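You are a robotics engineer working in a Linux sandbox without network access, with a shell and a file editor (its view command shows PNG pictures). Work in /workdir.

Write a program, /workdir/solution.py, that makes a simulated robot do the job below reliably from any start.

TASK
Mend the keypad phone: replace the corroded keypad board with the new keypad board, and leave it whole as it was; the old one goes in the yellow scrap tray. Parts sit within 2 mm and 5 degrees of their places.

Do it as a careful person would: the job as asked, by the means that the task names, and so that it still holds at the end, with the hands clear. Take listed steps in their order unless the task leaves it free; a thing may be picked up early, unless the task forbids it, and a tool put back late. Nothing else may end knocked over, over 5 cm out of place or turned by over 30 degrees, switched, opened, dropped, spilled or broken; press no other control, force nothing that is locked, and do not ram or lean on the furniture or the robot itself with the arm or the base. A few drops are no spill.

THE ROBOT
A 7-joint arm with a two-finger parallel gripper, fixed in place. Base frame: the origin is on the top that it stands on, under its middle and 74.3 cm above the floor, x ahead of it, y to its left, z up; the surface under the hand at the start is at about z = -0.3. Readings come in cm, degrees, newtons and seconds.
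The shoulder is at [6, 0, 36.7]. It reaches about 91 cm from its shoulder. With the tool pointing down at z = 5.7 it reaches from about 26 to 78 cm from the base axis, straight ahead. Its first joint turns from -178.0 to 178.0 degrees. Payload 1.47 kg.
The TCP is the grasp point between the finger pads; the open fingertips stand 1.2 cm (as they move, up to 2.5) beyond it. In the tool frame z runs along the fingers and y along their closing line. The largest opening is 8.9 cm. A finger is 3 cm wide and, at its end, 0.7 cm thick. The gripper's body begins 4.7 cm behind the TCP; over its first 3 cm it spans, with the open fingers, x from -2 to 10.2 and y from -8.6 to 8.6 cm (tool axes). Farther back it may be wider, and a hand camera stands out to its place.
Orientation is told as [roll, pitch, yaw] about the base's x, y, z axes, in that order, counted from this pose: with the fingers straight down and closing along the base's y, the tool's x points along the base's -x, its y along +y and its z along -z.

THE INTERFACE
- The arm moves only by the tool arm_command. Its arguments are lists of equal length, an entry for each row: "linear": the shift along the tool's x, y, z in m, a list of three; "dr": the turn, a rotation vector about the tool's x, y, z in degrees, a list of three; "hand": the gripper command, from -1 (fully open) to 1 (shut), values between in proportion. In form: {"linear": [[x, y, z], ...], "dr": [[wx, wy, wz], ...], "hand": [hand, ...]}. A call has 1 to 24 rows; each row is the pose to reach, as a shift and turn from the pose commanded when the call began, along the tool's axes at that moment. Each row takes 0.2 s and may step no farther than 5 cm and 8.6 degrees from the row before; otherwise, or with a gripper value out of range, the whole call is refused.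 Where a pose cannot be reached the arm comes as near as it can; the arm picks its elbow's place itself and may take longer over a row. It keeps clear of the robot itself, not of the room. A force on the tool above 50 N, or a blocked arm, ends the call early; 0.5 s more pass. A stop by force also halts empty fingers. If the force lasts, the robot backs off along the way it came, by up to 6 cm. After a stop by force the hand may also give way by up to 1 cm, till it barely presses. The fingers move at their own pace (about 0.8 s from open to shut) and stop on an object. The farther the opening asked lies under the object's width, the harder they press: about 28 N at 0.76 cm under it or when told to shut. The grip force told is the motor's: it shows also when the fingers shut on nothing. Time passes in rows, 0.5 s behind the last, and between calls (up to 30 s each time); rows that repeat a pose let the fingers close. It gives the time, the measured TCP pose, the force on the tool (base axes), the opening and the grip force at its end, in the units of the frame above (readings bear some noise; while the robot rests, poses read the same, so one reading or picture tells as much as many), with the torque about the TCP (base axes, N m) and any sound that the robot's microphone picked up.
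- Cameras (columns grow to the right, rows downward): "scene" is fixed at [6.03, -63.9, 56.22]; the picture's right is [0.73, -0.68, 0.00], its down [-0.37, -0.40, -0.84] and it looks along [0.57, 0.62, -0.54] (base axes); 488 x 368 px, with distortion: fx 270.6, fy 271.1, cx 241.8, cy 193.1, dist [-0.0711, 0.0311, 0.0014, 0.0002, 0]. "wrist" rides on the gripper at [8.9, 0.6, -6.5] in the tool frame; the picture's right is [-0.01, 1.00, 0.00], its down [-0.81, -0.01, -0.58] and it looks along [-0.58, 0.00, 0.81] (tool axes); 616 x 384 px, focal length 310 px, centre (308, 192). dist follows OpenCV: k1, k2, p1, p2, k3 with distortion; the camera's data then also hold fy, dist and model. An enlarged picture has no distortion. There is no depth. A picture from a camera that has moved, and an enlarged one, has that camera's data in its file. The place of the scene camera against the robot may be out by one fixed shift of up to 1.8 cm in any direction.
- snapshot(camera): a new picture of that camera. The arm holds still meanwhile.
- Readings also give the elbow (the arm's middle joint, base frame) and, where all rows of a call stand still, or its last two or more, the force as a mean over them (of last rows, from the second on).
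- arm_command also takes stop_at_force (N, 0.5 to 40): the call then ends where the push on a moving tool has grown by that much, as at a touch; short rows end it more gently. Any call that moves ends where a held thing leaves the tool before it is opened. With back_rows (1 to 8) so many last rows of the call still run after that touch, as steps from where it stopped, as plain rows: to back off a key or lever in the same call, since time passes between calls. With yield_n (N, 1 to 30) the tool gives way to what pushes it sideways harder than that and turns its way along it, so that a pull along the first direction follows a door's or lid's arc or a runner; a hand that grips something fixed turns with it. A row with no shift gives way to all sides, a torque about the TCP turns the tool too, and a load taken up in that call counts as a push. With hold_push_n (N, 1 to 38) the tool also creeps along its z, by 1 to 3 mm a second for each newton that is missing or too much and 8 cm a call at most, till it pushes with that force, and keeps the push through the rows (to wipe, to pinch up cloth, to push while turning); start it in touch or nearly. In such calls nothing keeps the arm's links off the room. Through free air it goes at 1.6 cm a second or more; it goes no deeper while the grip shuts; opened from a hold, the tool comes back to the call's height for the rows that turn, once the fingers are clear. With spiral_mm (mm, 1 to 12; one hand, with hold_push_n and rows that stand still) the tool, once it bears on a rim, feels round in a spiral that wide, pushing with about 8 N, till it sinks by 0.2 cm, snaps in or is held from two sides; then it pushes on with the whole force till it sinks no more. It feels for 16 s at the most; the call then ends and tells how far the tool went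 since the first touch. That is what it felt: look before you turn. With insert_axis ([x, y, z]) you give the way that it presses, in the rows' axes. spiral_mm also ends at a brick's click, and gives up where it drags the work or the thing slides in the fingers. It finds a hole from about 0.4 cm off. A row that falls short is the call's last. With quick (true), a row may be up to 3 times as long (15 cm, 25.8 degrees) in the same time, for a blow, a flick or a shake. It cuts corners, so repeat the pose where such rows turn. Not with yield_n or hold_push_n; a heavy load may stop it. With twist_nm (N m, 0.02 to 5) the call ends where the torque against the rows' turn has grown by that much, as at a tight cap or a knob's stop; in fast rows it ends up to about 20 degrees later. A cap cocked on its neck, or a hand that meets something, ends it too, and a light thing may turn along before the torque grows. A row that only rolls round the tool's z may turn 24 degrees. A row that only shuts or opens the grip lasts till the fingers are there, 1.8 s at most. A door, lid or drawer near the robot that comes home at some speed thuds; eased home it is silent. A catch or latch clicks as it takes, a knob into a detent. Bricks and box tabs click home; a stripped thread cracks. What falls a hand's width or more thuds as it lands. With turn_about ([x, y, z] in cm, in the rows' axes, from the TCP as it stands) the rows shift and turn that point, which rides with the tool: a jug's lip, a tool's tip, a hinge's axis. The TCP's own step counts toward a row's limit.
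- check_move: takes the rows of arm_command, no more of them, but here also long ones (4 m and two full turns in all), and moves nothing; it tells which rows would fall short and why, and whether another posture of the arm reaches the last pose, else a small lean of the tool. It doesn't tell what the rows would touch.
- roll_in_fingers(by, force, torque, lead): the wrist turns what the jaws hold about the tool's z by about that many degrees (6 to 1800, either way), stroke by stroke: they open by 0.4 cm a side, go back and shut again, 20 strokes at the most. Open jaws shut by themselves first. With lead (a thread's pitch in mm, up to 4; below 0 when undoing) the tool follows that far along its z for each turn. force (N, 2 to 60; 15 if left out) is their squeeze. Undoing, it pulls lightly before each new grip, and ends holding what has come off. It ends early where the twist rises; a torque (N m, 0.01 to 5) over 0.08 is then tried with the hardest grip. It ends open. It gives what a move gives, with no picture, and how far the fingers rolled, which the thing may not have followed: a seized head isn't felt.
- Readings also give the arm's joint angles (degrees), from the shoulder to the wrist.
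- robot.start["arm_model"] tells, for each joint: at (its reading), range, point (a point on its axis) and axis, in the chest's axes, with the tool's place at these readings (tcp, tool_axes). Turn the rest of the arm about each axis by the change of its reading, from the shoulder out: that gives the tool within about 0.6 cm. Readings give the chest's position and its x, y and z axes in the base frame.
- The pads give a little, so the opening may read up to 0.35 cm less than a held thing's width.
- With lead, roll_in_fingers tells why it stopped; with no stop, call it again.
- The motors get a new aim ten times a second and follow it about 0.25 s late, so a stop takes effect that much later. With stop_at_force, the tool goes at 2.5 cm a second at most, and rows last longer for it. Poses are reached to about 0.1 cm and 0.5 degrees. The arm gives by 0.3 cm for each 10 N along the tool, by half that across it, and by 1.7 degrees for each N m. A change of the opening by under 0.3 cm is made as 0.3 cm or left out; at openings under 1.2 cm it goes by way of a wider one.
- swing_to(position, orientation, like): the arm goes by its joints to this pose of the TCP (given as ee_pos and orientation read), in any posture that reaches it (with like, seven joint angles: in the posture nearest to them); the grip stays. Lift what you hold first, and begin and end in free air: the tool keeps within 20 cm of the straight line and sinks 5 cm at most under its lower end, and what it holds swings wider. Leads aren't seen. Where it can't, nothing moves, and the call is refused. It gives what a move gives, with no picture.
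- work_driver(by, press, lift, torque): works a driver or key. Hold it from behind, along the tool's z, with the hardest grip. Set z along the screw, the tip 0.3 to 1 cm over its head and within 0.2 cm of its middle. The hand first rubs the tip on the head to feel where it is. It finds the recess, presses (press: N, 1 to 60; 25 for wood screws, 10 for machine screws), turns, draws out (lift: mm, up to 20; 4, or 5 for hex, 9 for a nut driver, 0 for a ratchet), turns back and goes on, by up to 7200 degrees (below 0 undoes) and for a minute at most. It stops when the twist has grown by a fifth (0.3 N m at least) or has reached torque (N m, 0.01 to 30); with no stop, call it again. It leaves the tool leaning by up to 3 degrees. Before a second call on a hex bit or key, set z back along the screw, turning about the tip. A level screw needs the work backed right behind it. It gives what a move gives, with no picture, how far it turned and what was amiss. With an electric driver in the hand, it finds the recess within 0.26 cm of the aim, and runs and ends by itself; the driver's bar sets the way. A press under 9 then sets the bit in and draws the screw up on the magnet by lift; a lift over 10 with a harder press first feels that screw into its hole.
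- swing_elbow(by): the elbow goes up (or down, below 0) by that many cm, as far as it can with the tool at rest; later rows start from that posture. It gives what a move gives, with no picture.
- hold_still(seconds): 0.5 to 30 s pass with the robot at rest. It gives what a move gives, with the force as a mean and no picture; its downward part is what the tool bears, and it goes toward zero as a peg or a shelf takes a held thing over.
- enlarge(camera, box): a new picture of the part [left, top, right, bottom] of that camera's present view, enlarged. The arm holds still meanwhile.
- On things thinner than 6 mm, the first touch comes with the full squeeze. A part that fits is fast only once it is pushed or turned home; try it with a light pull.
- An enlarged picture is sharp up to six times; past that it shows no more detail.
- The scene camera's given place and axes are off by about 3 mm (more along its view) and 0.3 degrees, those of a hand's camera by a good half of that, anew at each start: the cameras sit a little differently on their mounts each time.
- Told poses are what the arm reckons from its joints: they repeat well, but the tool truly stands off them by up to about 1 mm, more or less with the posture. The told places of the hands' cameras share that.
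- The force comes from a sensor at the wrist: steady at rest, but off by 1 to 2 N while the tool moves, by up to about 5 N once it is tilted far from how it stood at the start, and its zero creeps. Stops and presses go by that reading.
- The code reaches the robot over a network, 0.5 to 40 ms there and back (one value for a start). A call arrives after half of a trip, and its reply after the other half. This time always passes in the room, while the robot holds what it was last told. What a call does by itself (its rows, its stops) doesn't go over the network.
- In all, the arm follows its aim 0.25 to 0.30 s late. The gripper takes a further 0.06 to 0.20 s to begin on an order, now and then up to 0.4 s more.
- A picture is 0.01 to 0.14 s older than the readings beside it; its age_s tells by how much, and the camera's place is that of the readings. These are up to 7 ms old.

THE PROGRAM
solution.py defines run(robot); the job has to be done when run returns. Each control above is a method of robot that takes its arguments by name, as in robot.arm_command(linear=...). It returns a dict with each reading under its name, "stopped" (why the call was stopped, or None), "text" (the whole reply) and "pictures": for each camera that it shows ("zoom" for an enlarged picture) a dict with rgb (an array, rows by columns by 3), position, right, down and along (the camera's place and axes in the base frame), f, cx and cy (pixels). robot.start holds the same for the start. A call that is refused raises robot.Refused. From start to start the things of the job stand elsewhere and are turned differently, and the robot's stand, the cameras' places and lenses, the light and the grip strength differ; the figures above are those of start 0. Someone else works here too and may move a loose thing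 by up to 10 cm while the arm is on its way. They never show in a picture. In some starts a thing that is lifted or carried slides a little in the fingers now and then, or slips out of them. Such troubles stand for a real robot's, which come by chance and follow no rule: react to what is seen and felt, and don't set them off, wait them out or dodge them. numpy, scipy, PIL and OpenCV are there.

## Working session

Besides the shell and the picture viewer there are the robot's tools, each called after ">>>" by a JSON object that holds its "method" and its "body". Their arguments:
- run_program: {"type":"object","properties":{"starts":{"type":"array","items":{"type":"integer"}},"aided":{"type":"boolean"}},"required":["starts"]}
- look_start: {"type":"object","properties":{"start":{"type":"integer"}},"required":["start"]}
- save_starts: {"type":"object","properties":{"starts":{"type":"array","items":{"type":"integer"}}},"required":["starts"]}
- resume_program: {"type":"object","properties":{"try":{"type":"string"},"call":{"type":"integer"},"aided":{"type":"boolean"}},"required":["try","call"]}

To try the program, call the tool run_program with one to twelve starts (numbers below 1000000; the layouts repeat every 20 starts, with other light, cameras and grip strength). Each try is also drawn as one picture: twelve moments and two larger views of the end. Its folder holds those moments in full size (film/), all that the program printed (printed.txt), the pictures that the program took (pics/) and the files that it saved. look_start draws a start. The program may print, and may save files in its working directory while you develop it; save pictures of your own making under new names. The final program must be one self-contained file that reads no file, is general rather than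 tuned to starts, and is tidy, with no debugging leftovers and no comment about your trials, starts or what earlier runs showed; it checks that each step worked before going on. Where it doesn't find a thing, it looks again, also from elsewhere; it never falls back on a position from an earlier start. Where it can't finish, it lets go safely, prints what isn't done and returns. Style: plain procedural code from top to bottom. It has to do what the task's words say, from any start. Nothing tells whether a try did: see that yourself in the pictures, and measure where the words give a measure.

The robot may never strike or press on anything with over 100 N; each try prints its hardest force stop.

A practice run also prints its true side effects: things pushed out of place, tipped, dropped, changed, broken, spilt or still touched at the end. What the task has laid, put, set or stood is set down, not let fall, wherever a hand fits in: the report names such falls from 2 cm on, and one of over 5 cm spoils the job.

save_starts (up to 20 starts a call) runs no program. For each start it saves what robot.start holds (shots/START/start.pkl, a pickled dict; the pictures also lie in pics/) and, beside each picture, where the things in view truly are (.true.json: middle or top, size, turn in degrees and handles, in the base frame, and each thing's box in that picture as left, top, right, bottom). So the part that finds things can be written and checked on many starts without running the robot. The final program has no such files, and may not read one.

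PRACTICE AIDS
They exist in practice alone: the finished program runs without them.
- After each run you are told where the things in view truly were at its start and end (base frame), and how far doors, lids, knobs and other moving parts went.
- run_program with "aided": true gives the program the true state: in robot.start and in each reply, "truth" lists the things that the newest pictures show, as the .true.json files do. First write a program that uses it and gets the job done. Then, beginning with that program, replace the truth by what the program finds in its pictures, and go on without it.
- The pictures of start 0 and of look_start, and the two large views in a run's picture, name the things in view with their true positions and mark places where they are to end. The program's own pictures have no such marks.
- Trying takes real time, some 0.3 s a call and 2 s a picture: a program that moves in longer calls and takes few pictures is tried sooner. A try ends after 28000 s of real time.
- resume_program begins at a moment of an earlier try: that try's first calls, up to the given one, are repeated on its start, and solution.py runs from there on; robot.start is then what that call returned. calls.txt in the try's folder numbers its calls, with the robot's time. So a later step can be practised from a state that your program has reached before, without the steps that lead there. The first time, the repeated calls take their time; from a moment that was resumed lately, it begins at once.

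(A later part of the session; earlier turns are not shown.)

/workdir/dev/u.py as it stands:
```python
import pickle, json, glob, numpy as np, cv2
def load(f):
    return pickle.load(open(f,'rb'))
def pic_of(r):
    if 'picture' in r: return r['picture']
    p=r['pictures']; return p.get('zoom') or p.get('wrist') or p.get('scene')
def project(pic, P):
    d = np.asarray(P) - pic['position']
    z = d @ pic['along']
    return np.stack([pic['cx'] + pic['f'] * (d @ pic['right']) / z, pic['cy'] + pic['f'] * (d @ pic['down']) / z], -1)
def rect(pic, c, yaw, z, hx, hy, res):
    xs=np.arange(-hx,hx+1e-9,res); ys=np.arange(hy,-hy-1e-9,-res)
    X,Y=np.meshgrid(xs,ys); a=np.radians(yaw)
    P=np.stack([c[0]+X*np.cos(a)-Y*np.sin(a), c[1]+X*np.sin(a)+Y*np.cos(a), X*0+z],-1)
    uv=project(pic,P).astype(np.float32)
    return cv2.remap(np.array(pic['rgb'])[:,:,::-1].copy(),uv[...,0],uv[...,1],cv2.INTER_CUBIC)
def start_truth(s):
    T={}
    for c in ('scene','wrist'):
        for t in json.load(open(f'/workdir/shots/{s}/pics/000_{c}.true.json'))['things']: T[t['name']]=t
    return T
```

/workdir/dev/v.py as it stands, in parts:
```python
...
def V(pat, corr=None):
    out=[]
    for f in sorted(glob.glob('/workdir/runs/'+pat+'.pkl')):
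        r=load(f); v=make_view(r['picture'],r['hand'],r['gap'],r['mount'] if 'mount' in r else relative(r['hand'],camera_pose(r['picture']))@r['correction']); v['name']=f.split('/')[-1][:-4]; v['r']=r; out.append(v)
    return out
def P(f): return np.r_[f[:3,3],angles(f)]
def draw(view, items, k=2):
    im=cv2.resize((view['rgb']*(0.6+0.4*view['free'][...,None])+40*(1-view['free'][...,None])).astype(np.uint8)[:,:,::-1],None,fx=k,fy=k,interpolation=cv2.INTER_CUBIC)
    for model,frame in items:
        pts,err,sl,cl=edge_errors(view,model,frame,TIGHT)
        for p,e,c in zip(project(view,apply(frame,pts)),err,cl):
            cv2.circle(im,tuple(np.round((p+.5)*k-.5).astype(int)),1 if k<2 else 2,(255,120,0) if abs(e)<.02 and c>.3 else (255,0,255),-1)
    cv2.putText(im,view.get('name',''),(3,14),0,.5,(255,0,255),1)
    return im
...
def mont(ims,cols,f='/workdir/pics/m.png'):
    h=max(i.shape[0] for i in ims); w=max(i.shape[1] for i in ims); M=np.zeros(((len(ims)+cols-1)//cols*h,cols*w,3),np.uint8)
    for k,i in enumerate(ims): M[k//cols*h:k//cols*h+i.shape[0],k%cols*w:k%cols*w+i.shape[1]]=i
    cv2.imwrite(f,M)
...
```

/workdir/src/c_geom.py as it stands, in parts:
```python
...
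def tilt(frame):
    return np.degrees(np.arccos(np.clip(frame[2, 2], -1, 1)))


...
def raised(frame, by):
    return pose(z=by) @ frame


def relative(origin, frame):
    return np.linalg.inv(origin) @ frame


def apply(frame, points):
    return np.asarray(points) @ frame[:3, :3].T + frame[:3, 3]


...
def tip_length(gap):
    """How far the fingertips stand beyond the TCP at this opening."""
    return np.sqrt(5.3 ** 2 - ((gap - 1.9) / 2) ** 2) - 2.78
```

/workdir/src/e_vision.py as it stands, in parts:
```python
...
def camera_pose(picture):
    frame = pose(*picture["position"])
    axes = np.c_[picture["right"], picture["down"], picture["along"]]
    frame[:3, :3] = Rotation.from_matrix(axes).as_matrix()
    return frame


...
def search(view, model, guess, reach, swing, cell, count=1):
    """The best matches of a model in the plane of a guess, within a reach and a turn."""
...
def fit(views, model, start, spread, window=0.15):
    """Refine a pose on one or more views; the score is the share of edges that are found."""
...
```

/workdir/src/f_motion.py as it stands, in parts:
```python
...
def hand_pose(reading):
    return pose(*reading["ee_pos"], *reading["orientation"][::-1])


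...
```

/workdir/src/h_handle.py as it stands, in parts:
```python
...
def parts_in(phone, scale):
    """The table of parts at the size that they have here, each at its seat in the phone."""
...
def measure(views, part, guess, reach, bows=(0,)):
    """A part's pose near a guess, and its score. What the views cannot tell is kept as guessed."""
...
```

View /workdir/pics/m.png

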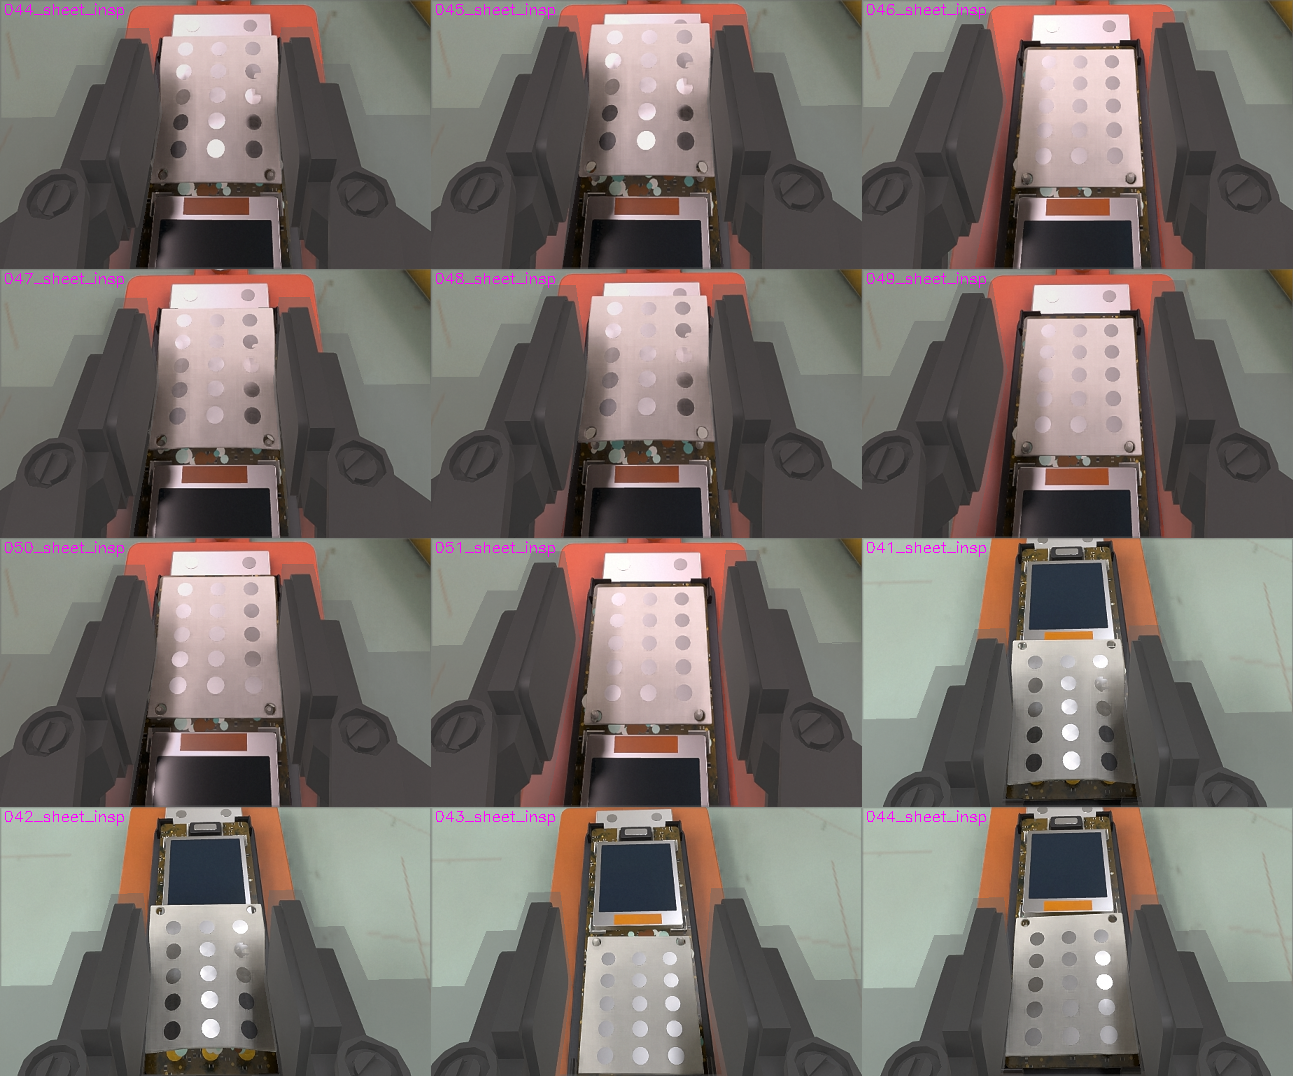

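```bash
cd /workdir/dev; cat > t12.py <<'E'
from v import *
import pickle,time
for s in (0,4,12,16):
    st=pickle.load(open(glob.glob(f'/workdir/runs/038_start{s}/state_exp*')[0],'rb'))
    parts=parts_in(st['phone'],st['scale']); D=parts['dome sheet']; disp=parts['display']
    vs=[v for v in V(f'038_start{s}/*') if v['r']['call']>st['_calls'] and 50<tilt(v['hand'])<65]
    print('==',s)
    dz={0:.1,4:.03,12:.03,16:-.05}[s]
    for v in vs[:26:1]:
        T=v['r']['truth']; d=T['white dome sheet']; b=T['corroded keypad board']
        if v['r']['gap']>D['width']+.2: continue
        corner=apply(v['hand'],[(1.5,0,-tip_length(D['width']))])[0]; up=corner[2]-D['seat'][2,3]-dz
        g=raised(D['seat'],dz)
        f0,q0=max((fit([v],D['model'],f,[1,1,1e-3,.01,.01,10]) for _,f in search(v,D['model'],g,.3,4,.03,1)),key=lambda m:m[1])
        f1,q1=measure([v],D,raised(g,up),.5,np.arange(0,.41,.1))
        f2,q2=measure([v],disp,raised(disp['seat'],dz),.5); f3,q3=fit([v],disp['model'],f2,[1,1,.5,8,8,10])
        print(v['name'][:3],round(up,1),np.round(np.array(d['foot_top_z'])-D['seat'][2,3],1),'bt',b['tilt'],'stay %.2f hand %.2f'%(q0,q1),P(relative(raised(g,up),f1)).round(2),'disp %.2f %.2f'%(q2,q3),P(relative(raised(disp['seat'],dz),f3)).round(2))
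E
python t12.py | sed 's/  */ /g; s/\([ \[-]\)0\./\1./g'
```

```text
== 0
059 .2 [.3 1.1] bt 0 stay .24 hand .68 [ .1 .06 .12 .57 -4.87 2.4 ] disp .86 .90 [ .13 .04 -. -.1 2.46 1.38]
060 1.0 [1.1 1.9] bt 0 stay .20 hand .66 [ .16 .02 .12 .55 -6.59 2.68] disp .90 .93 [ .14 .04 -.02 -.13 1.54 1.47]
062 .2 [.3 .5] bt 0 stay .36 hand .86 [ .07 -.02 . .32 -. . ] disp .86 .90 [ .08 .05 .02 -.29 3. 1.67]
063 1.1 [1.2 1.4] bt 0 stay .15 hand .79 [ .06 -.01 . .33 -. . ] disp .91 .92 [ .11 .05 -.02 -.31 .78 1.59]
065 .2 [.3 .6] bt 0 stay .30 hand .75 [ .05 .03 . -.14 -. -. ] disp .89 .91 [ .09 .04 -.02 -.31 .82 .75]
066 1.0 [1.1 1.4] bt 0 stay .16 hand .71 [ .07 -.01 . -.13 -. -. ] disp .90 .91 [ .1 .03 -.03 -.12 .66 1.26]
068 .3 [.3 .6] bt 2 stay .39 hand .87 [ .06 -.01 -.07 -.09 -2.11 .41] disp .90 .91 [ .09 .03 .14 -.29 -.11 2.24]
070 .3 [.4 .8] bt 0 stay .24 hand .65 [ .04 -.02 . -.22 -. -. ] disp .89 .92 [ .09 .03 -.03 -.43 .82 2.02]
071 1.1 [1.1 1.6] bt 0 stay .19 hand .59 [ .03 -.01 . -.12 -. -. ] disp .90 .91 [ .1 .04 -.01 -.57 .84 .74]
073 .3 [.4 1.2] bt 5 stay .24 hand .69 [ .01 .05 .2 .28 -5.53 3.07] disp .95 .96 [ .09 -.03 .13 -.06 -.72 3.98]
090 .3 [.3 .5] bt 0 stay .56 hand .92 [ .11 .02 -.12 .1 -.16 -.37] disp .87 .89 [ .03 .03 -.03 -.25 .66 1.65]
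091 1.1 [.1 .2] bt 0 stay .85 hand .36 [-.21 -.2 -. .08 . -. ] disp .87 .89 [ .05 .02 -.01 -.12 1.13 1.47]
093 .2 [.3 .6] bt 0 stay .35 hand .80 [ .2 .04 . .18 -. -. ] disp .88 .91 [ .05 .05 -.01 .05 1.59 1.52]
094 1.1 [1.2 1.4] bt 0 stay .20 hand .76 [ .16 .04 . .17 -. . ] disp .91 .91 [ .04 .04 . -.08 .61 1.47]
096 .3 [.1 .2] bt 0 stay .85 hand .62 [ .19 -.02 -.59 .72 -.38 1.8 ] disp .89 .90 [ .05 .02 -.03 -.18 -.27 1.21]
098 .3 [.4 .9] bt 0 stay .27 hand .68 [ .14 -.05 . 3.16 -. . ] disp .94 .96 [ .04 -.02 -.02 -.03 .91 1.25]
099 1.0 [1.1 1.7] bt 0 stay .23 hand .69 [ .13 .03 .05 3.21 -2.11 2.82] disp .94 .96 [ .04 -.02 -.02 -.07 .29 1.44]
== 4
059 .3 [.3 .7] bt 0 stay .26 hand .74 [-.03 -.06 .06 -.68 -.66 -.7 ] disp .33 .32 [ .31 -.08 -.04 -.88 .25 -.44]
060 1.1 [1.1 1.5] bt 0 stay .15 hand .68 [-.05 .01 . -.66 -. . ] disp .32 .33 [ .32 .34 -.01 -1.26 .07 -.18]
062 .2 [.2 .5] bt 0 stay .28 hand .72 [ .14 .07 . -.06 -. -. ] disp .38 .39 [ .48 .21 -.07 -.32 .51 -.01]
063 1.1 [1.1 1.4] bt 0 stay .19 hand .72 [ .08 .06 . -.03 -. -. ] disp .37 .37 [ .46 -.26 .04 -.13 -.41 -.49]
065 .3 [-. .1] bt 0 stay .80 hand .81 [ .11 -. -.34 -.82 -.63 .11] disp .36 .36 [ .42 -.14 -.01 -1.09 .12 -.03]
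067 .3 [.2 .7] bt 0 stay .21 hand .70 [ .08 -.01 .09 -.88 -.22 -2.43] disp .37 .37 [ .42 .22 -.06 -1.01 .35 -.06]
068 1.1 [1.1 1.5] bt 0 stay .14 hand .71 [ .07 -. .07 -.84 -.74 -1.14] disp .35 .35 [ .45 -.17 .01 -.84 -.16 .04]
070 .2 [.3 1. ] bt 0 stay .21 hand .64 [ .02 -.05 .14 .82 -6.14 -2.84] disp .32 .32 [ .33 .08 .03 .82 -.35 .36]
071 1.1 [1.1 1.9] bt 0 stay .18 hand .62 [ .01 -.06 .12 .81 -5.54 -3.81] disp .36 .35 [ .37 -.18 . .73 -.25 .03]
073 .3 [.4 .9] bt 0 stay .33 hand .77 [ .01 -.01 .22 .08 4.13 -.09] disp .34 .33 [ .38 -.24 -.02 -.2 .25 .04]
074 1.1 [1.2 1.8] bt 0 stay .16 hand .70 [-.02 -.03 .15 -.03 4.61 -.68] disp .37 .37 [ .4 .23 -. -. .06 -.15]
093 .3 [-. .1] bt 0 stay .78 hand .80 [-.03 .04 -.31 -.68 -.44 -.02] disp .30 .29 [ .29 .06 -. -.72 -.02 .01]
095 .3 [.3 .8] bt 0 stay .28 hand .64 [-.03 -.09 .07 -.93 -1.01 -4.31] disp .32 .32 [ .31 -.14 -. -.95 -.08 -. ]
096 1.1 [1.1 1.6] bt 0 stay .12 hand .65 [-. -.06 .05 -.93 -1.55 -3.98] disp .31 .31 [ .37 -.18 -. -.96 .06 -.04]
098 .3 [.3 .7] bt 0 stay .25 hand .62 [-.03 . -. -.05 . -. ] disp .31 .30 [ .32 .16 -. -.33 -.12 .01]
099 1.1 [1.1 1.5] bt 0 stay .17 hand .68 [-.01 -.02 .08 -.17 -.41 -1.95] disp .34 .35 [ .36 .26 .02 -.22 -.11 .25]
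101 .2 [-. .5] bt 0 stay .58 hand .84 [-.08 -.04 -.09 1.09 4.2 .28] disp .29 .29 [ .25 .01 .03 1.02 -.24 .3 ]
== 12
057 .3 [.4 1.1] bt 0 stay .28 hand .70 [ .13 .02 .09 .29 6.39 -1.3 ] disp .90 .91 [-.05 -.03 -.04 -.48 .22 -.4 ]
058 1.1 [1.1 1.8] bt 0 stay .22 hand .68 [ .17 . .13 .26 6.66 -1.19] disp .86 .87 [-.03 -.02 -.04 -.48 .19 -.2 ]
060 .3 [.3 .7] bt 0 stay .27 hand .71 [ .07 .05 -. .29 . -. ] disp .89 .91 [-.06 -.01 -.05 -.3 .16 -.18]
061 1.1 [1.1 1.5] bt 0 stay .17 hand .74 [ .1 .02 -. .31 -. . ] disp .89 .91 [-.06 -.05 -.05 -.27 .21 -.3 ]
063 .3 [-. .1] bt 0 stay .84 hand .84 [ .08 -.05 -.34 .02 -.34 -.41] disp .91 .92 [-.03 -.04 -.05 -.44 .26 -.22]
065 .2 [.3 1. ] bt 7 stay .32 hand .70 [-.08 -.06 .07 -1.71 5.57 -3.94] disp .92 .92 [-.04 .06 .1 .08 .17 -7.24]
067 .2 [.4 .5] bt 0 stay .36 hand .83 [-.02 .03 . -1.32 . -. ] disp .90 .90 [-.07 .06 .26 -.03 .16 -.28]
069 .3 [.4 .8] bt 0 stay .23 hand .69 [-.04 .05 . -.57 . -. ] disp .88 .91 [-.09 .03 -.06 .06 .26 -.24]
070 1.1 [1.1 1.6] bt 0 stay .18 hand .71 [-.02 .01 . -.58 . . ] disp .83 .83 [-.09 .03 -.02 .03 .26 -.26]
087 .2 [.3 .5] bt 0 stay .33 hand .81 [-.04 .05 -. 1.02 . -. ] disp .86 .90 [-.07 -.01 -.06 .23 .3 -.4 ]
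088 1.1 [1.1 1.4] bt 0 stay .16 hand .84 [-.05 -.02 -. 1.04 -. -. ] disp .82 .84 [-.05 . -.05 .18 .22 -.38]
090 .3 [.4 .6] bt 0 stay .25 hand .85 [ .01 -. . .87 . -. ] disp .86 .89 [-.07 .01 -.05 .15 .19 -.17]
091 1.1 [1.2 1.4] bt 0 stay .20 hand .88 [ .07 -.01 . .87 . -. ] disp .83 .88 [-.05 .02 -.07 .18 .17 -.15]
093 .3 [.4 .8] bt 0 stay .27 hand .69 [ .04 .02 . -.28 . . ] disp .88 .89 [-.07 . -.04 .21 .14 -.35]
094 1.1 [1.1 1.6] bt 0 stay .18 hand .76 [ .04 -. .06 -.07 2.27 1.36] disp .81 .84 [-.08 -.03 -.05 .3 .02 -.29]
096 .3 [.3 .8] bt 0 stay .24 hand .69 [-.05 . . .24 . . ] disp .85 .89 [-.06 -.02 -.05 .17 .18 -.38]
097 1.1 [1.1 1.5] bt 0 stay .24 hand .68 [-.04 -.01 . .27 . -. ] disp .81 .81 [-.06 -.03 -.02 .13 .13 -.26]
== 16
078 .3 [.3 .6] bt 0 stay .26 hand .71 [-.05 -.02 -. -.35 -. -. ] disp .88 .90 [-.06 .04 .01 -.15 1.87 1.19]
079 1.2 [1.1 1.5] bt 0 stay .26 hand .64 [-.07 -.01 -. -.38 -. -. ] disp .90 .91 [-.05 .06 .04 -.08 2.03 1.68]
081 .3 [-.1 . ] bt 0 stay .86 hand .69 [-. . -.46 -.52 .12 .92] disp .88 .89 [-.05 .04 .03 -.16 1.44 1.27]
083 .4 [-.1 . ] bt 0 stay .87 hand .63 [ .02 .05 -.62 -.56 -1.45 1.21] disp .90 .91 [-.05 .06 .04 -.21 1.53 1.02]
085 .3 [.3 .7] bt 0 stay .27 hand .67 [ .02 -.05 . -.83 -. . ] disp .88 .89 [-.06 .01 .04 -.12 1.48 1.21]
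086 1.1 [1. 1.4] bt 0 stay .22 hand .62 [ .03 .03 -. -.86 -. . ] disp .90 .91 [-.05 .03 .06 -.16 1.15 .98]
088 .3 [. 1.8] bt 5 stay .28 hand .70 [ -.14 -.04 .25 -2.81 -10.07 -5.55] disp .84 .84 [-.05 .07 -.01 -.27 .78 .6 ]
090 .4 [.3 1. ] bt 0 stay .32 hand .70 [-.12 .04 . -1.03 -. . ] disp .88 .90 [-.06 .03 .06 -.04 2.31 1.54]
091 1.1 [1. 1.7] bt 0 stay .20 hand .64 [-.15 -.01 . -.98 -. . ] disp .91 .92 [-.07 .04 .02 -.12 1.16 1.38]
110 .3 [.3 .6] bt 0 stay .25 hand .76 [-.06 .01 . -.78 -. -. ] disp .88 .89 [-.07 .05 .07 .19 1.88 1.29]
111 1.1 [1. 1.4] bt 0 stay .22 hand .74 [-.04 .01 .04 -.76 -2.04 .9 ] disp .90 .92 [-.06 .08 .03 .2 1.64 1.62]
113 .3 [.3 .6] bt 0 stay .26 hand .77 [-.02 .01 -. -.31 -. -. ] disp .89 .91 [-.06 .06 .05 .26 2.34 1.68]
114 1.1 [1. 1.3] bt 0 stay .21 hand .71 [-.03 -.04 -. -.35 -. -. ] disp .90 .91 [-.07 .07 .02 .16 .13 1.3 ]
116 .3 [-.1 . ] bt 0 stay .88 hand .71 [-.03 -.01 -.51 -.92 -.36 .78] disp .87 .89 [-.05 .08 .06 .19 1.44 1.3 ]
118 .3 [.2 .5] bt 2 stay .25 hand .74 [-.03 -.02 . .22 -. . ] disp .87 .87 [-.06 -. .11 -.51 -2.51 1.56]
120 .3 [.3 1. ] bt 6 stay .27 hand .68 [-.08 .05 .1 -.68 -3.91 2.13] disp .92 .93 [-.1 -.03 .17 -.18 .59 3.75]
```

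```bash
cd /workdir/dev; python - <<'E'
from v import *
vs=V('038_start4/059_*')+V('038_start4/060_*')+V('038_start16/088_*')+V('038_start16/118_*')
mont([draw(v,[],1) for v in vs],2)
for s in range(20):
    r=load(f'/workdir/shots/{s}/start.pkl'); p=r['pictures']['wrist']; m=relative(hand_pose(r),camera_pose(p)); a=np.degrees(np.arccos(-m[2,2])); h=np.degrees(np.arctan(p['cy']/p['f']))
    print(s,m[:3,3].round(1),round(a,1),p['f'],np.shape(p['rgb']),round(a+h,1))
E
```

```text
0 [-8.9  0.5  6.5] 35.5 309.9 (384, 616, 3) 67.3
1 [-9.   0.   7.1] 33.1 319.6 (384, 616, 3) 64.1
2 [-8.7  0.1  6.5] 34.2 310.4 (384, 616, 3) 65.9
3 [-8.8  0.1  6.5] 34.0 317.9 (384, 616, 3) 65.1
4 [-8.8 -0.5  6.6] 28.0 320.5 (384, 616, 3) 58.9
5 [-8.7 -0.5  7. ] 28.1 341.1 (384, 616, 3) 57.5
6 [-9.  -0.4  7. ] 32.6 337.3 (384, 616, 3) 62.2
7 [-8.7 -0.2  6.9] 31.1 344.4 (384, 616, 3) 60.2
8 [-9.  -0.6  6.7] 29.1 351.8 (384, 616, 3) 57.7
9 [-8.4  0.4  6.7] 30.3 290.2 (384, 616, 3) 63.8
10 [-8.8 -0.2  6.6] 28.1 320.1 (384, 616, 3) 59.0
11 [-8.9  0.3  6.8] 31.3 334.6 (384, 616, 3) 61.1
12 [-8.8 -0.1  6.9] 28.0 332.8 (384, 616, 3) 58.0
13 [-8.6 -0.4  6.4] 31.0 337.1 (384, 616, 3) 60.7
14 [-9.   0.4  6.9] 33.6 315.8 (384, 616, 3) 64.9
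15 [-9.   0.1  6.5] 32.9 300.9 (384, 616, 3) 65.4
16 [-8.9  0.4  6.9] 34.6 316.2 (384, 616, 3) 65.9
17 [-9.3 -0.5  7. ] 34.1 338.8 (384, 616, 3) 63.7
18 [-9.   0.5  6.9] 33.5 325.5 (384, 616, 3) 64.0
19 [-9.  0.  7.] 34.6 296.7 (384, 616, 3) 67.5
```

View /workdir/pics/m.png

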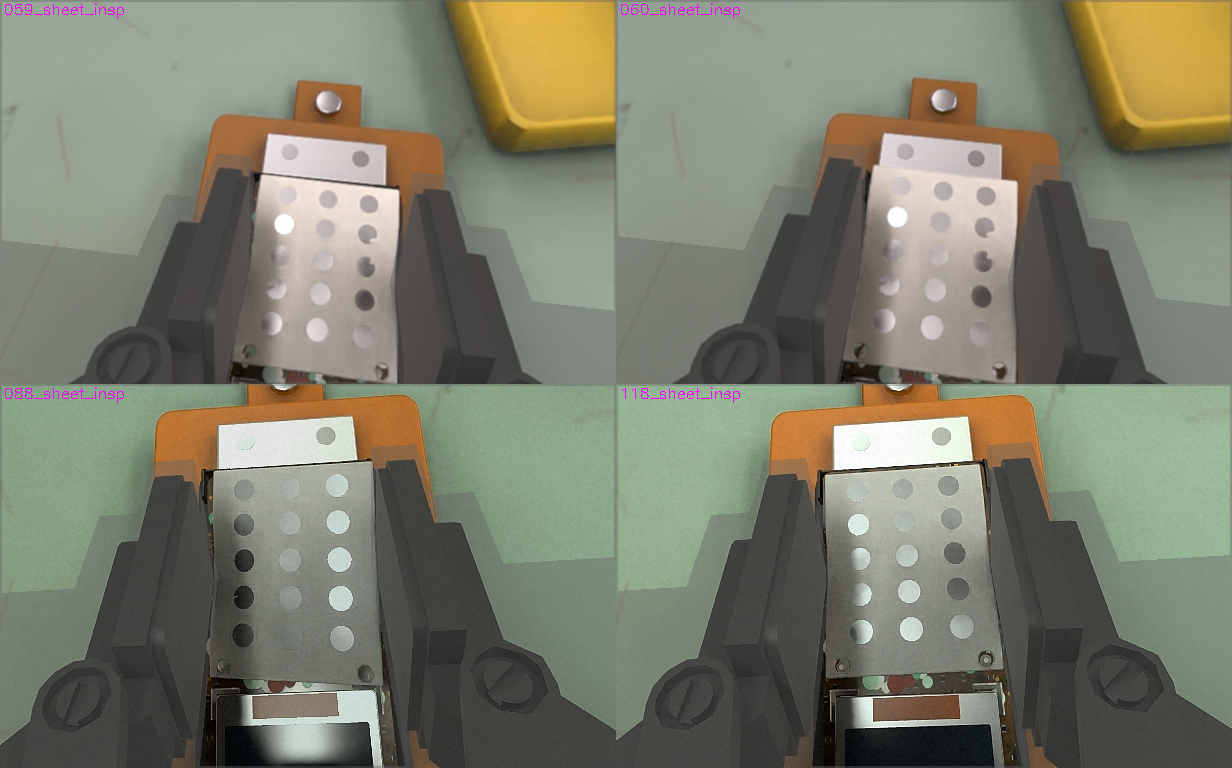

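```bash
cd /workdir; wc -l src/*; cat src/a_head* src/b_const* src/c_geom* src/d_table*
```

```text
    9 src/a_head.py
   13 src/b_const.py
   57 src/c_geom.py
   92 src/d_shapes.py
   37 src/d_table.py
  198 src/e_vision.py
  120 src/f_motion.py
  121 src/g_find.py
  214 src/h_handle.py
   53 src/i_run.py
  914 total
"""Mend the keypad phone: take it apart, swap its keypad board and rebuild it.

Lengths are in cm and angles in degrees. A pose is a 4 x 4 matrix in the base frame. A thing's
own frame lies under its middle, with x towards the keypad end of the phone and z up.
"""
import cv2
import numpy as np
from scipy.spatial.transform import Rotation


FULL_GAP = 8.9
FINGER_WIDTH = 3.0
SHOULDER_X = 6.0
TOOL_AXES = np.diag([-1.0, 1.0, -1.0])   # the tool's axes in the upright frame used for the hand
FAINT_EDGE = 2.0                         # grey levels a pixel
TIGHT = 0.04                             # how near a fitted edge lies to the pictured one
BITE_DEPTH = 0.14                        # how far the fingertips go below a thin part's top
CRUISE = 4.6                             # height of the TCP over the phone's seam when carrying
LOOKOUT_Z = 35.0
LOOKOUTS = [(20, 36), (15, 26), (20, 50), (50, 38), (-20, 40), (-20, 54), (50, 52), (80, 36)]
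TRIES = 20
FEELS = [(0, 0), (0, 0), (0.05, 0), (-0.05, 0), (0, 0.05), (0, -0.05)]

# ---------------------------------------------------------------- geometry

def pose(x=0.0, y=0.0, z=0.0, yaw=0.0, pitch=0.0, roll=0.0):
    frame = np.eye(4)
    frame[:3, :3] = Rotation.from_euler("xyz", [roll, pitch, yaw], degrees=True).as_matrix()
    frame[:3, 3] = x, y, z
    return frame


def angles(frame):
    """Yaw, pitch and roll of a pose."""
    return Rotation.from_matrix(frame[:3, :3]).as_euler("xyz", degrees=True)[::-1]


def tilt(frame):
    return np.degrees(np.arccos(np.clip(frame[2, 2], -1, 1)))


def level(frame, z=None):
    """The pose without its tilt, at another height if one is given."""
    return pose(frame[0, 3], frame[1, 3], frame[2, 3] if z is None else z, angles(frame)[0])


def raised(frame, by):
    return pose(z=by) @ frame


def relative(origin, frame):
    return np.linalg.inv(origin) @ frame


def apply(frame, points):
    return np.asarray(points) @ frame[:3, :3].T + frame[:3, 3]


def nudge(step):
    """The pose for a shift and a rotation vector in radians."""
    frame = pose(*step[:3])
    frame[:3, :3] = Rotation.from_rotvec(step[3:6]).as_matrix()
    return frame


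def offset(origin, frame):
    """The step for which origin @ nudge(step) is frame."""
    between = relative(origin, frame)
    return np.r_[between[:3, 3], Rotation.from_matrix(between[:3, :3]).as_rotvec()]


def wrap(angle):
    return (angle + 180.0) % 360.0 - 180.0


def tip_length(gap):
    """How far the fingertips stand beyond the TCP at this opening."""
    return np.sqrt(5.3 ** 2 - ((gap - 1.9) / 2) ** 2) - 2.78



# Each part at its nominal size.
#   seat: its x and z in the phone; depth: how far it sinks past the tops of its guides
#   rest: its place on the spare mat
#   width, room, squeeze: between the gripped faces; how much wider and narrower the jaws go
#   grips: x, height and pitch of the fingertips, in its seat, on a rest and on a flat top
#   soft: it bends, so it takes only the lightest grip
#   sink: how far the hand may go on past the part's place to feel it land
#   seen: the share of its edges that shows that it is there
BITE = (0, -0.04, 10)
BOARD = dict(size=(10.4, 4.0, 0.3), seat=(0, 0.3), depth=0.45, width=4.0, room=0.7, squeeze=0.25,
             grips=[(0, -0.18, 0), (0, -0.18, 0), BITE], soft=False, sink=0.4)
PARTS = {
    "front shell": dict(
        model=shell_model(), size=(11.2, 4.7, 0.95), seat=(0, 0), depth=1.0, rest=(0, 7.7, 0),
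        width=4.7, room=1.1, squeeze=0.9, grips=[(0, 0.16, 0)] * 3, soft=False, sink=0.4, seen=0.5),
    "keymat": dict(
        model=keymat_model(), size=(4.6, 3.8, 0.5), seat=(2.75, 0.52), depth=0.3,
        rest=(-3.75, -0.33, 0), width=3.27, room=0.8, squeeze=0.06, grips=[(0.2, 0.2, 0)] * 3,
        soft=True, sink=0.05, seen=0.5),
    "dome sheet": dict(
        model=dome_model(), size=(4.6, 3.8, 0.12), seat=(2.75, 0.42), depth=0.6,
        rest=(3.75, -0.33, 0), width=3.8, room=0.6, squeeze=0.08, grips=[BITE, (0, -0.18, 0), BITE],
        soft=True, sink=-0.14, seen=0.5),
    "display": dict(
        model=display_model(), size=(4.2, 3.4, 0.35), seat=(-2.0, 0.42), depth=0.22,
        rest=(-2.76, -7.95, 0), width=3.4, room=0.8, squeeze=0.25, grips=[(0, 0.07, 0)] * 3,
        soft=False, sink=0.4, seen=0.5),
    "earpiece": dict(
        model=earpiece_model(), size=(0.7, 1.4, 0.35), seat=(-4.64, 0.42), depth=0.2,
        rest=(1.0, -5.0, -0.75), width=1.4, room=0.6, squeeze=0.25,
        grips=[(-0.25, 0.165, -11)] + [(-0.25, 0.115, -11)] * 2, soft=False, sink=0.4, seen=0.5),
    "old board": dict(BOARD, model=board_model(), seen=0.4),
    "new board": dict(BOARD, model=np.vstack([board_model(), contacts_model()]), seen=0.5),
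}
ON_BOARD = ["earpiece", "display", "dome sheet", "keymat"]
```

```bash
cd /workdir; cat src/f_motion* src/g_find*
```

```text
# ---------------------------------------------------------------- moving the arm

def hand_pose(reading):
    return pose(*reading["ee_pos"], *reading["orientation"][::-1])


def connect(robot):
    """All that is known of the arm: its commanded pose and opening, readings and camera."""
    hand = hand_pose(robot.start)
    arm = {"robot": robot, "aim": hand, "gap": robot.start["finger_gap"], "reading": robot.start,
           "mount": relative(hand, camera_pose(robot.start["pictures"]["wrist"]))}
    arm["lens"] = look(arm)
    return arm


def bearing(frame):
    return np.degrees(np.arctan2(frame[1, 3], frame[0, 3] - SHOULDER_X))


def wrist_angle(hand):
    """About where the last joint stands for this pose of the hand."""
    return wrap(bearing(hand) - angles(hand)[0] - 180.0)


def rows_for(arm, path):
    steps = np.array([offset(arm["aim"], frame) for frame in path])
    return {"linear": (steps[:, :3] @ TOOL_AXES / 100).tolist(),
            "dr": np.degrees(steps[:, 3:] @ TOOL_AXES).tolist(),
            "hand": [float(np.clip(1 - 2 * arm["gap"] / FULL_GAP, -1, 1))] * len(path)}


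def follow(arm, path, **options):
    """Run through a list of poses; tells whether the last one was reached without a stop."""
    for first in range(0, len(path), 24):
        part = path[first:first + 24]
        reading = arm["reading"] = arm["robot"].arm_command(**rows_for(arm, part), **options)
        if "out of reach" in reading["text"]:
            brief(arm, 'REACH') #D
            arm["aim"] = hand_pose(reading)
            return False
        if reading["stopped"]:
            if 'asked' not in reading['text']: brief(arm, 'STOPPED') #D
            here = hand_pose(reading)
            near = min([arm["aim"]] + part, key=lambda frame: np.abs(frame - here).sum())
            arm["aim"] = pose(*(here - near)[:3, 3]) @ near
            return False
        arm["aim"] = part[-1]
    return True


def glide(arm, target, step=3.0, **options):
    """Move in a line, easing in and out, and turn the way that the wrist's range allows."""
    start, end = (np.r_[frame[:3, 3], angles(frame)] for frame in (arm["aim"], target))
    change = end - start
    change[3] = (bearing(target) - wrist_angle(target)
                 - bearing(arm["aim"]) + wrist_angle(arm["aim"]))
    rows = max(np.linalg.norm(change[:3]) / step, np.linalg.norm(change[3:]) / 7.0)
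    shares = (1 - np.cos(np.linspace(0, np.pi, int(np.pi / 2 * rows) + 2)[1:])) / 2
    return follow(arm, [pose(*(start + share * change)) for share in shares], **options)


def swing(arm, target):
    """Go by the joints, into the posture with the elbow up."""
    arm["reading"] = arm["robot"].swing_to(
        position=target[:3, 3].tolist(), orientation=angles(target)[::-1].tolist(),
        like=[bearing(target), 0, 0, 110, 0, 60, wrist_angle(target)])
    arm["aim"] = target


def set_gap(arm, gap):
    arm["gap"] = gap
    aim = arm["aim"]
    for _ in range(3):
        if follow(arm, [aim] * 4):
            break


def rest(arm):
    arm["reading"] = arm["robot"].hold_still(seconds=0.5)


def settle(arm, target, across=0.03, height=0.05, lean=0.4, tries=30):
    """Hop on the spot until the hand, which lands a little differently each time, is in place."""
    unloaded = np.array(arm["reading"]["ft_force"])
    glide(arm, target, step=0.6)
    limits = np.r_[across, across, height, np.radians([lean, 0.5, 0.3])]
    for attempt in range(tries):
        miss = offset(hand_pose(arm["reading"]), target)
        touching = np.linalg.norm(arm["reading"]["ft_force"] - unloaded) > 2.5
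        if touching or np.all(np.abs(miss) < limits * (1 + (attempt / tries) ** 2)):
            break
        better = target @ nudge(miss * [0.4, 0.4, 0.4, 0.25, 0.25, 0.25])
        follow(arm, [raised(better, 0.2), better, better])
        arm["aim"] = target


def touch(arm, depth, force=2.0):
    """Sink by up to this depth; tells whether the tool met something."""
    count = int(depth / 0.1) + 1
    path = [raised(arm["aim"], -depth * (row + 1) / count) for row in range(count)]
    return not follow(arm, path, stop_at_force=force)


def look(arm, points=None):
    """A view from the hand camera at rest, enlarged on these points if any are given."""
    rest(arm)
    hand = hand_pose(arm["reading"])
    if points is None:
        picture = arm["robot"].snapshot(camera="wrist")["pictures"]["wrist"]
    else:
        lens = arm["lens"]
        size = np.array(lens["free"].shape[::-1])
        pixels = project(lens, apply(lens["hand"] @ np.linalg.inv(hand), points))
        half = size / 2 * np.clip(((np.ptp(pixels, axis=0) + 20) / size).max(), 1 / 6, 0.9)
        middle = np.clip((pixels.min(0) + pixels.max(0)) / 2, half, size - half)
        box = np.r_[middle - half, middle + half].round().astype(int).tolist()
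        picture = arm["robot"].enlarge(camera="wrist", box=box)["pictures"]["zoom"]
    return make_view(picture, hand, arm["reading"]["finger_gap"], arm["mount"])


# ---------------------------------------------------------------- finding things

def corners(frame, size, margin=0.0):
    return apply(frame, [(x * (size[0] / 2 + margin), y * (size[1] / 2 + margin), z * size[2])
                         for x in (-1, 1) for y in (-1, 1) for z in (0, 1)])


def extent(model):
    return np.abs(model[:, :3]).max(0) * [2, 2, 1]


def best_matches(view, models, guesses, reach, swing, cell, count=1):
    found = [(score, frame, model) for model in models for guess in guesses
             for score, frame in search(view, model, guess, reach, swing, cell, count)]
    return sorted(found, key=lambda match: -match[0])


def hunt(arm, name, models, guess, turn, least):
    """Search from high above, from one lookout after another; gives the pose and its model."""
    lookouts = [pose(SHOULDER_X, yaw=angle) @ pose(radius, 0, LOOKOUT_Z, 180, 35)
                for angle, radius in LOOKOUTS]
    for lookout in lookouts:
        if np.abs(lookout - arm["aim"]).max() > 1:
            glide(arm, raised(arm["aim"], LOOKOUT_Z + 3 - arm["aim"][2, 3]))
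            swing(arm, lookout)
        view = look(arm)
        under = pose(*view["camera"][:2, 3], guess[2, 3], angles(guess)[0])
        middling = models[len(models) // 2]
        for rough, frame, _ in best_matches(view, [middling], [under], 32, turn, 0.25, 3):
            if "phone" in arm and np.linalg.norm((frame - arm["phone"])[:2, 3]) < 6:
                continue
            close = look(arm, corners(frame, extent(middling), 2.5))
            score, frame, model = best_matches(close, models, [frame], 1.2, 5, 0.08)[0]
            log('hunt', name, round(rough, 2), round(score, 2), P(frame)[:4]) #D
            if score > least:
                return frame, model
    raise RuntimeError(f"the {name} was not found")


def facing(*frames):
    """No turn, or a half turn of the hand where the wrist's range calls for it at these poses."""
    return min(pose(), pose(yaw=180),
               key=lambda turn: max(162, *(abs(wrist_angle(frame @ turn)) for frame in frames)))


def travel(arm, target, step=3.0):
    """Go to a pose, passing over the phone and keeping off tall things round the work."""
    phone = arm["phone"]
    if arm["aim"][2, 3] > phone[2, 3] + 22:
        above = pose(*phone[:2, 3], arm["aim"][2, 3], bearing(phone) + 180)
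        swing(arm, above)
        glide(arm, level(above, phone[2, 3] + 14))
    height = max(phone[2, 3] + CRUISE, target[2, 3])
    legs = [raised(arm["aim"], max(0, phone[2, 3] + CRUISE - arm["aim"][2, 3])),
            raised(target, height - target[2, 3]), target]
    if np.linalg.norm((target - arm["aim"])[:2, 3]) < 1:
        legs = [target]
    for leg in legs:
        if np.abs(leg - arm["aim"]).max() > 0.01 and not (glide(arm, leg, step) or glide(arm, leg, step)):
            return False
    return True


def find_phone(arm):
    """Find the phone, and learn from it the size of the parts and how the camera is mounted."""
    sizes = [scaled(shell_model(), size) for size in np.linspace(0.91, 1.09, 7)]
    arm["phone"], model = hunt(arm, "phone", sizes, pose(z=1.8), 180, 0.78)
    scale = extent(model)[0] / extent(shell_model())[0]
    rough = arm["phone"]
    hands = [rough @ pose(yaw=90 * quarter) for quarter in range(4)]
    views = []
    for index, hand in enumerate(sorted(hands, key=wrist_angle)):
        hand = hand @ pose(yaw=wrist_angle(hand) - np.clip(wrist_angle(hand), -140, 140))
        for height in (16, 7) if index % 2 == 0 else (7, 16):
            travel(arm, raised(hand, height))
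            view = look(arm, corners(rough, extent(model), 0.5 if views else 2.0))
            guesses = [raised(rough, z) for z in ((0,) if views else np.linspace(-1.5, 1.5, 7))]
            _, found, model = best_matches(view, [model], guesses, 1.5, 4, 0.07)[0]
            rough, score = fit([view], model, found, [1, 1, 1, 0.5, 0.5, 10])
            log('cal', round(score, 2), P(rough)) #D
            view["found"] = rough
            if score > 0.5:
                views.append(view)
    if len(views) < 5:
        raise RuntimeError("the phone could not be measured")
    phone, arm["scale"], mount = calibrate(views, shell_model(), level(rough), scale, arm["mount"])
    arm["phone"] = level(phone)
    error = feel_shell(arm) - phone[2, 3]
    log('CAL', P(phone), arm["scale"], P(relative(arm["mount"], mount)), 'touch', error) #D
    arm["mount"] = raised(mount, error)
    arm["phone"] = raised(arm["phone"], error)


def over_shell(arm):
    """Bring the fingertips just over the shell's two long edges, clear of the keys and window."""
    set_gap(arm, 3.3 * arm["scale"])
    top = PARTS["front shell"]["size"][2] * arm["scale"] + tip_length(arm["gap"])
    hand = arm["phone"] @ pose(x=-0.7 * arm["scale"], z=top) @ facing(arm["phone"])
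    travel(arm, raised(hand, 1.2))
    return top


def feel_shell(arm):
    """The height of the foot of the shell on the phone, by a light touch on its top."""
    top = over_shell(arm)
    if not touch(arm, 2.2):
        raise RuntimeError("the shell was not felt where it was seen")
    rest(arm)
    brief(arm, 'felt') #D
    height = arm["reading"]["ee_pos"][2] - top
    glide(arm, raised(arm["aim"], 2))
    return height


def find_mat(arm):
    """The pose of the tops of the spare mat's rests, and how the mat is stretched."""
    sizes = np.linspace(0.925, 1.075, 5)
    models = [scaled(mat_model(), x, y) for x in sizes for y in sizes]
    return hunt(arm, "spare mat", models, raised(arm["phone"], -0.93 * arm["scale"]), 12, 0.6)
```

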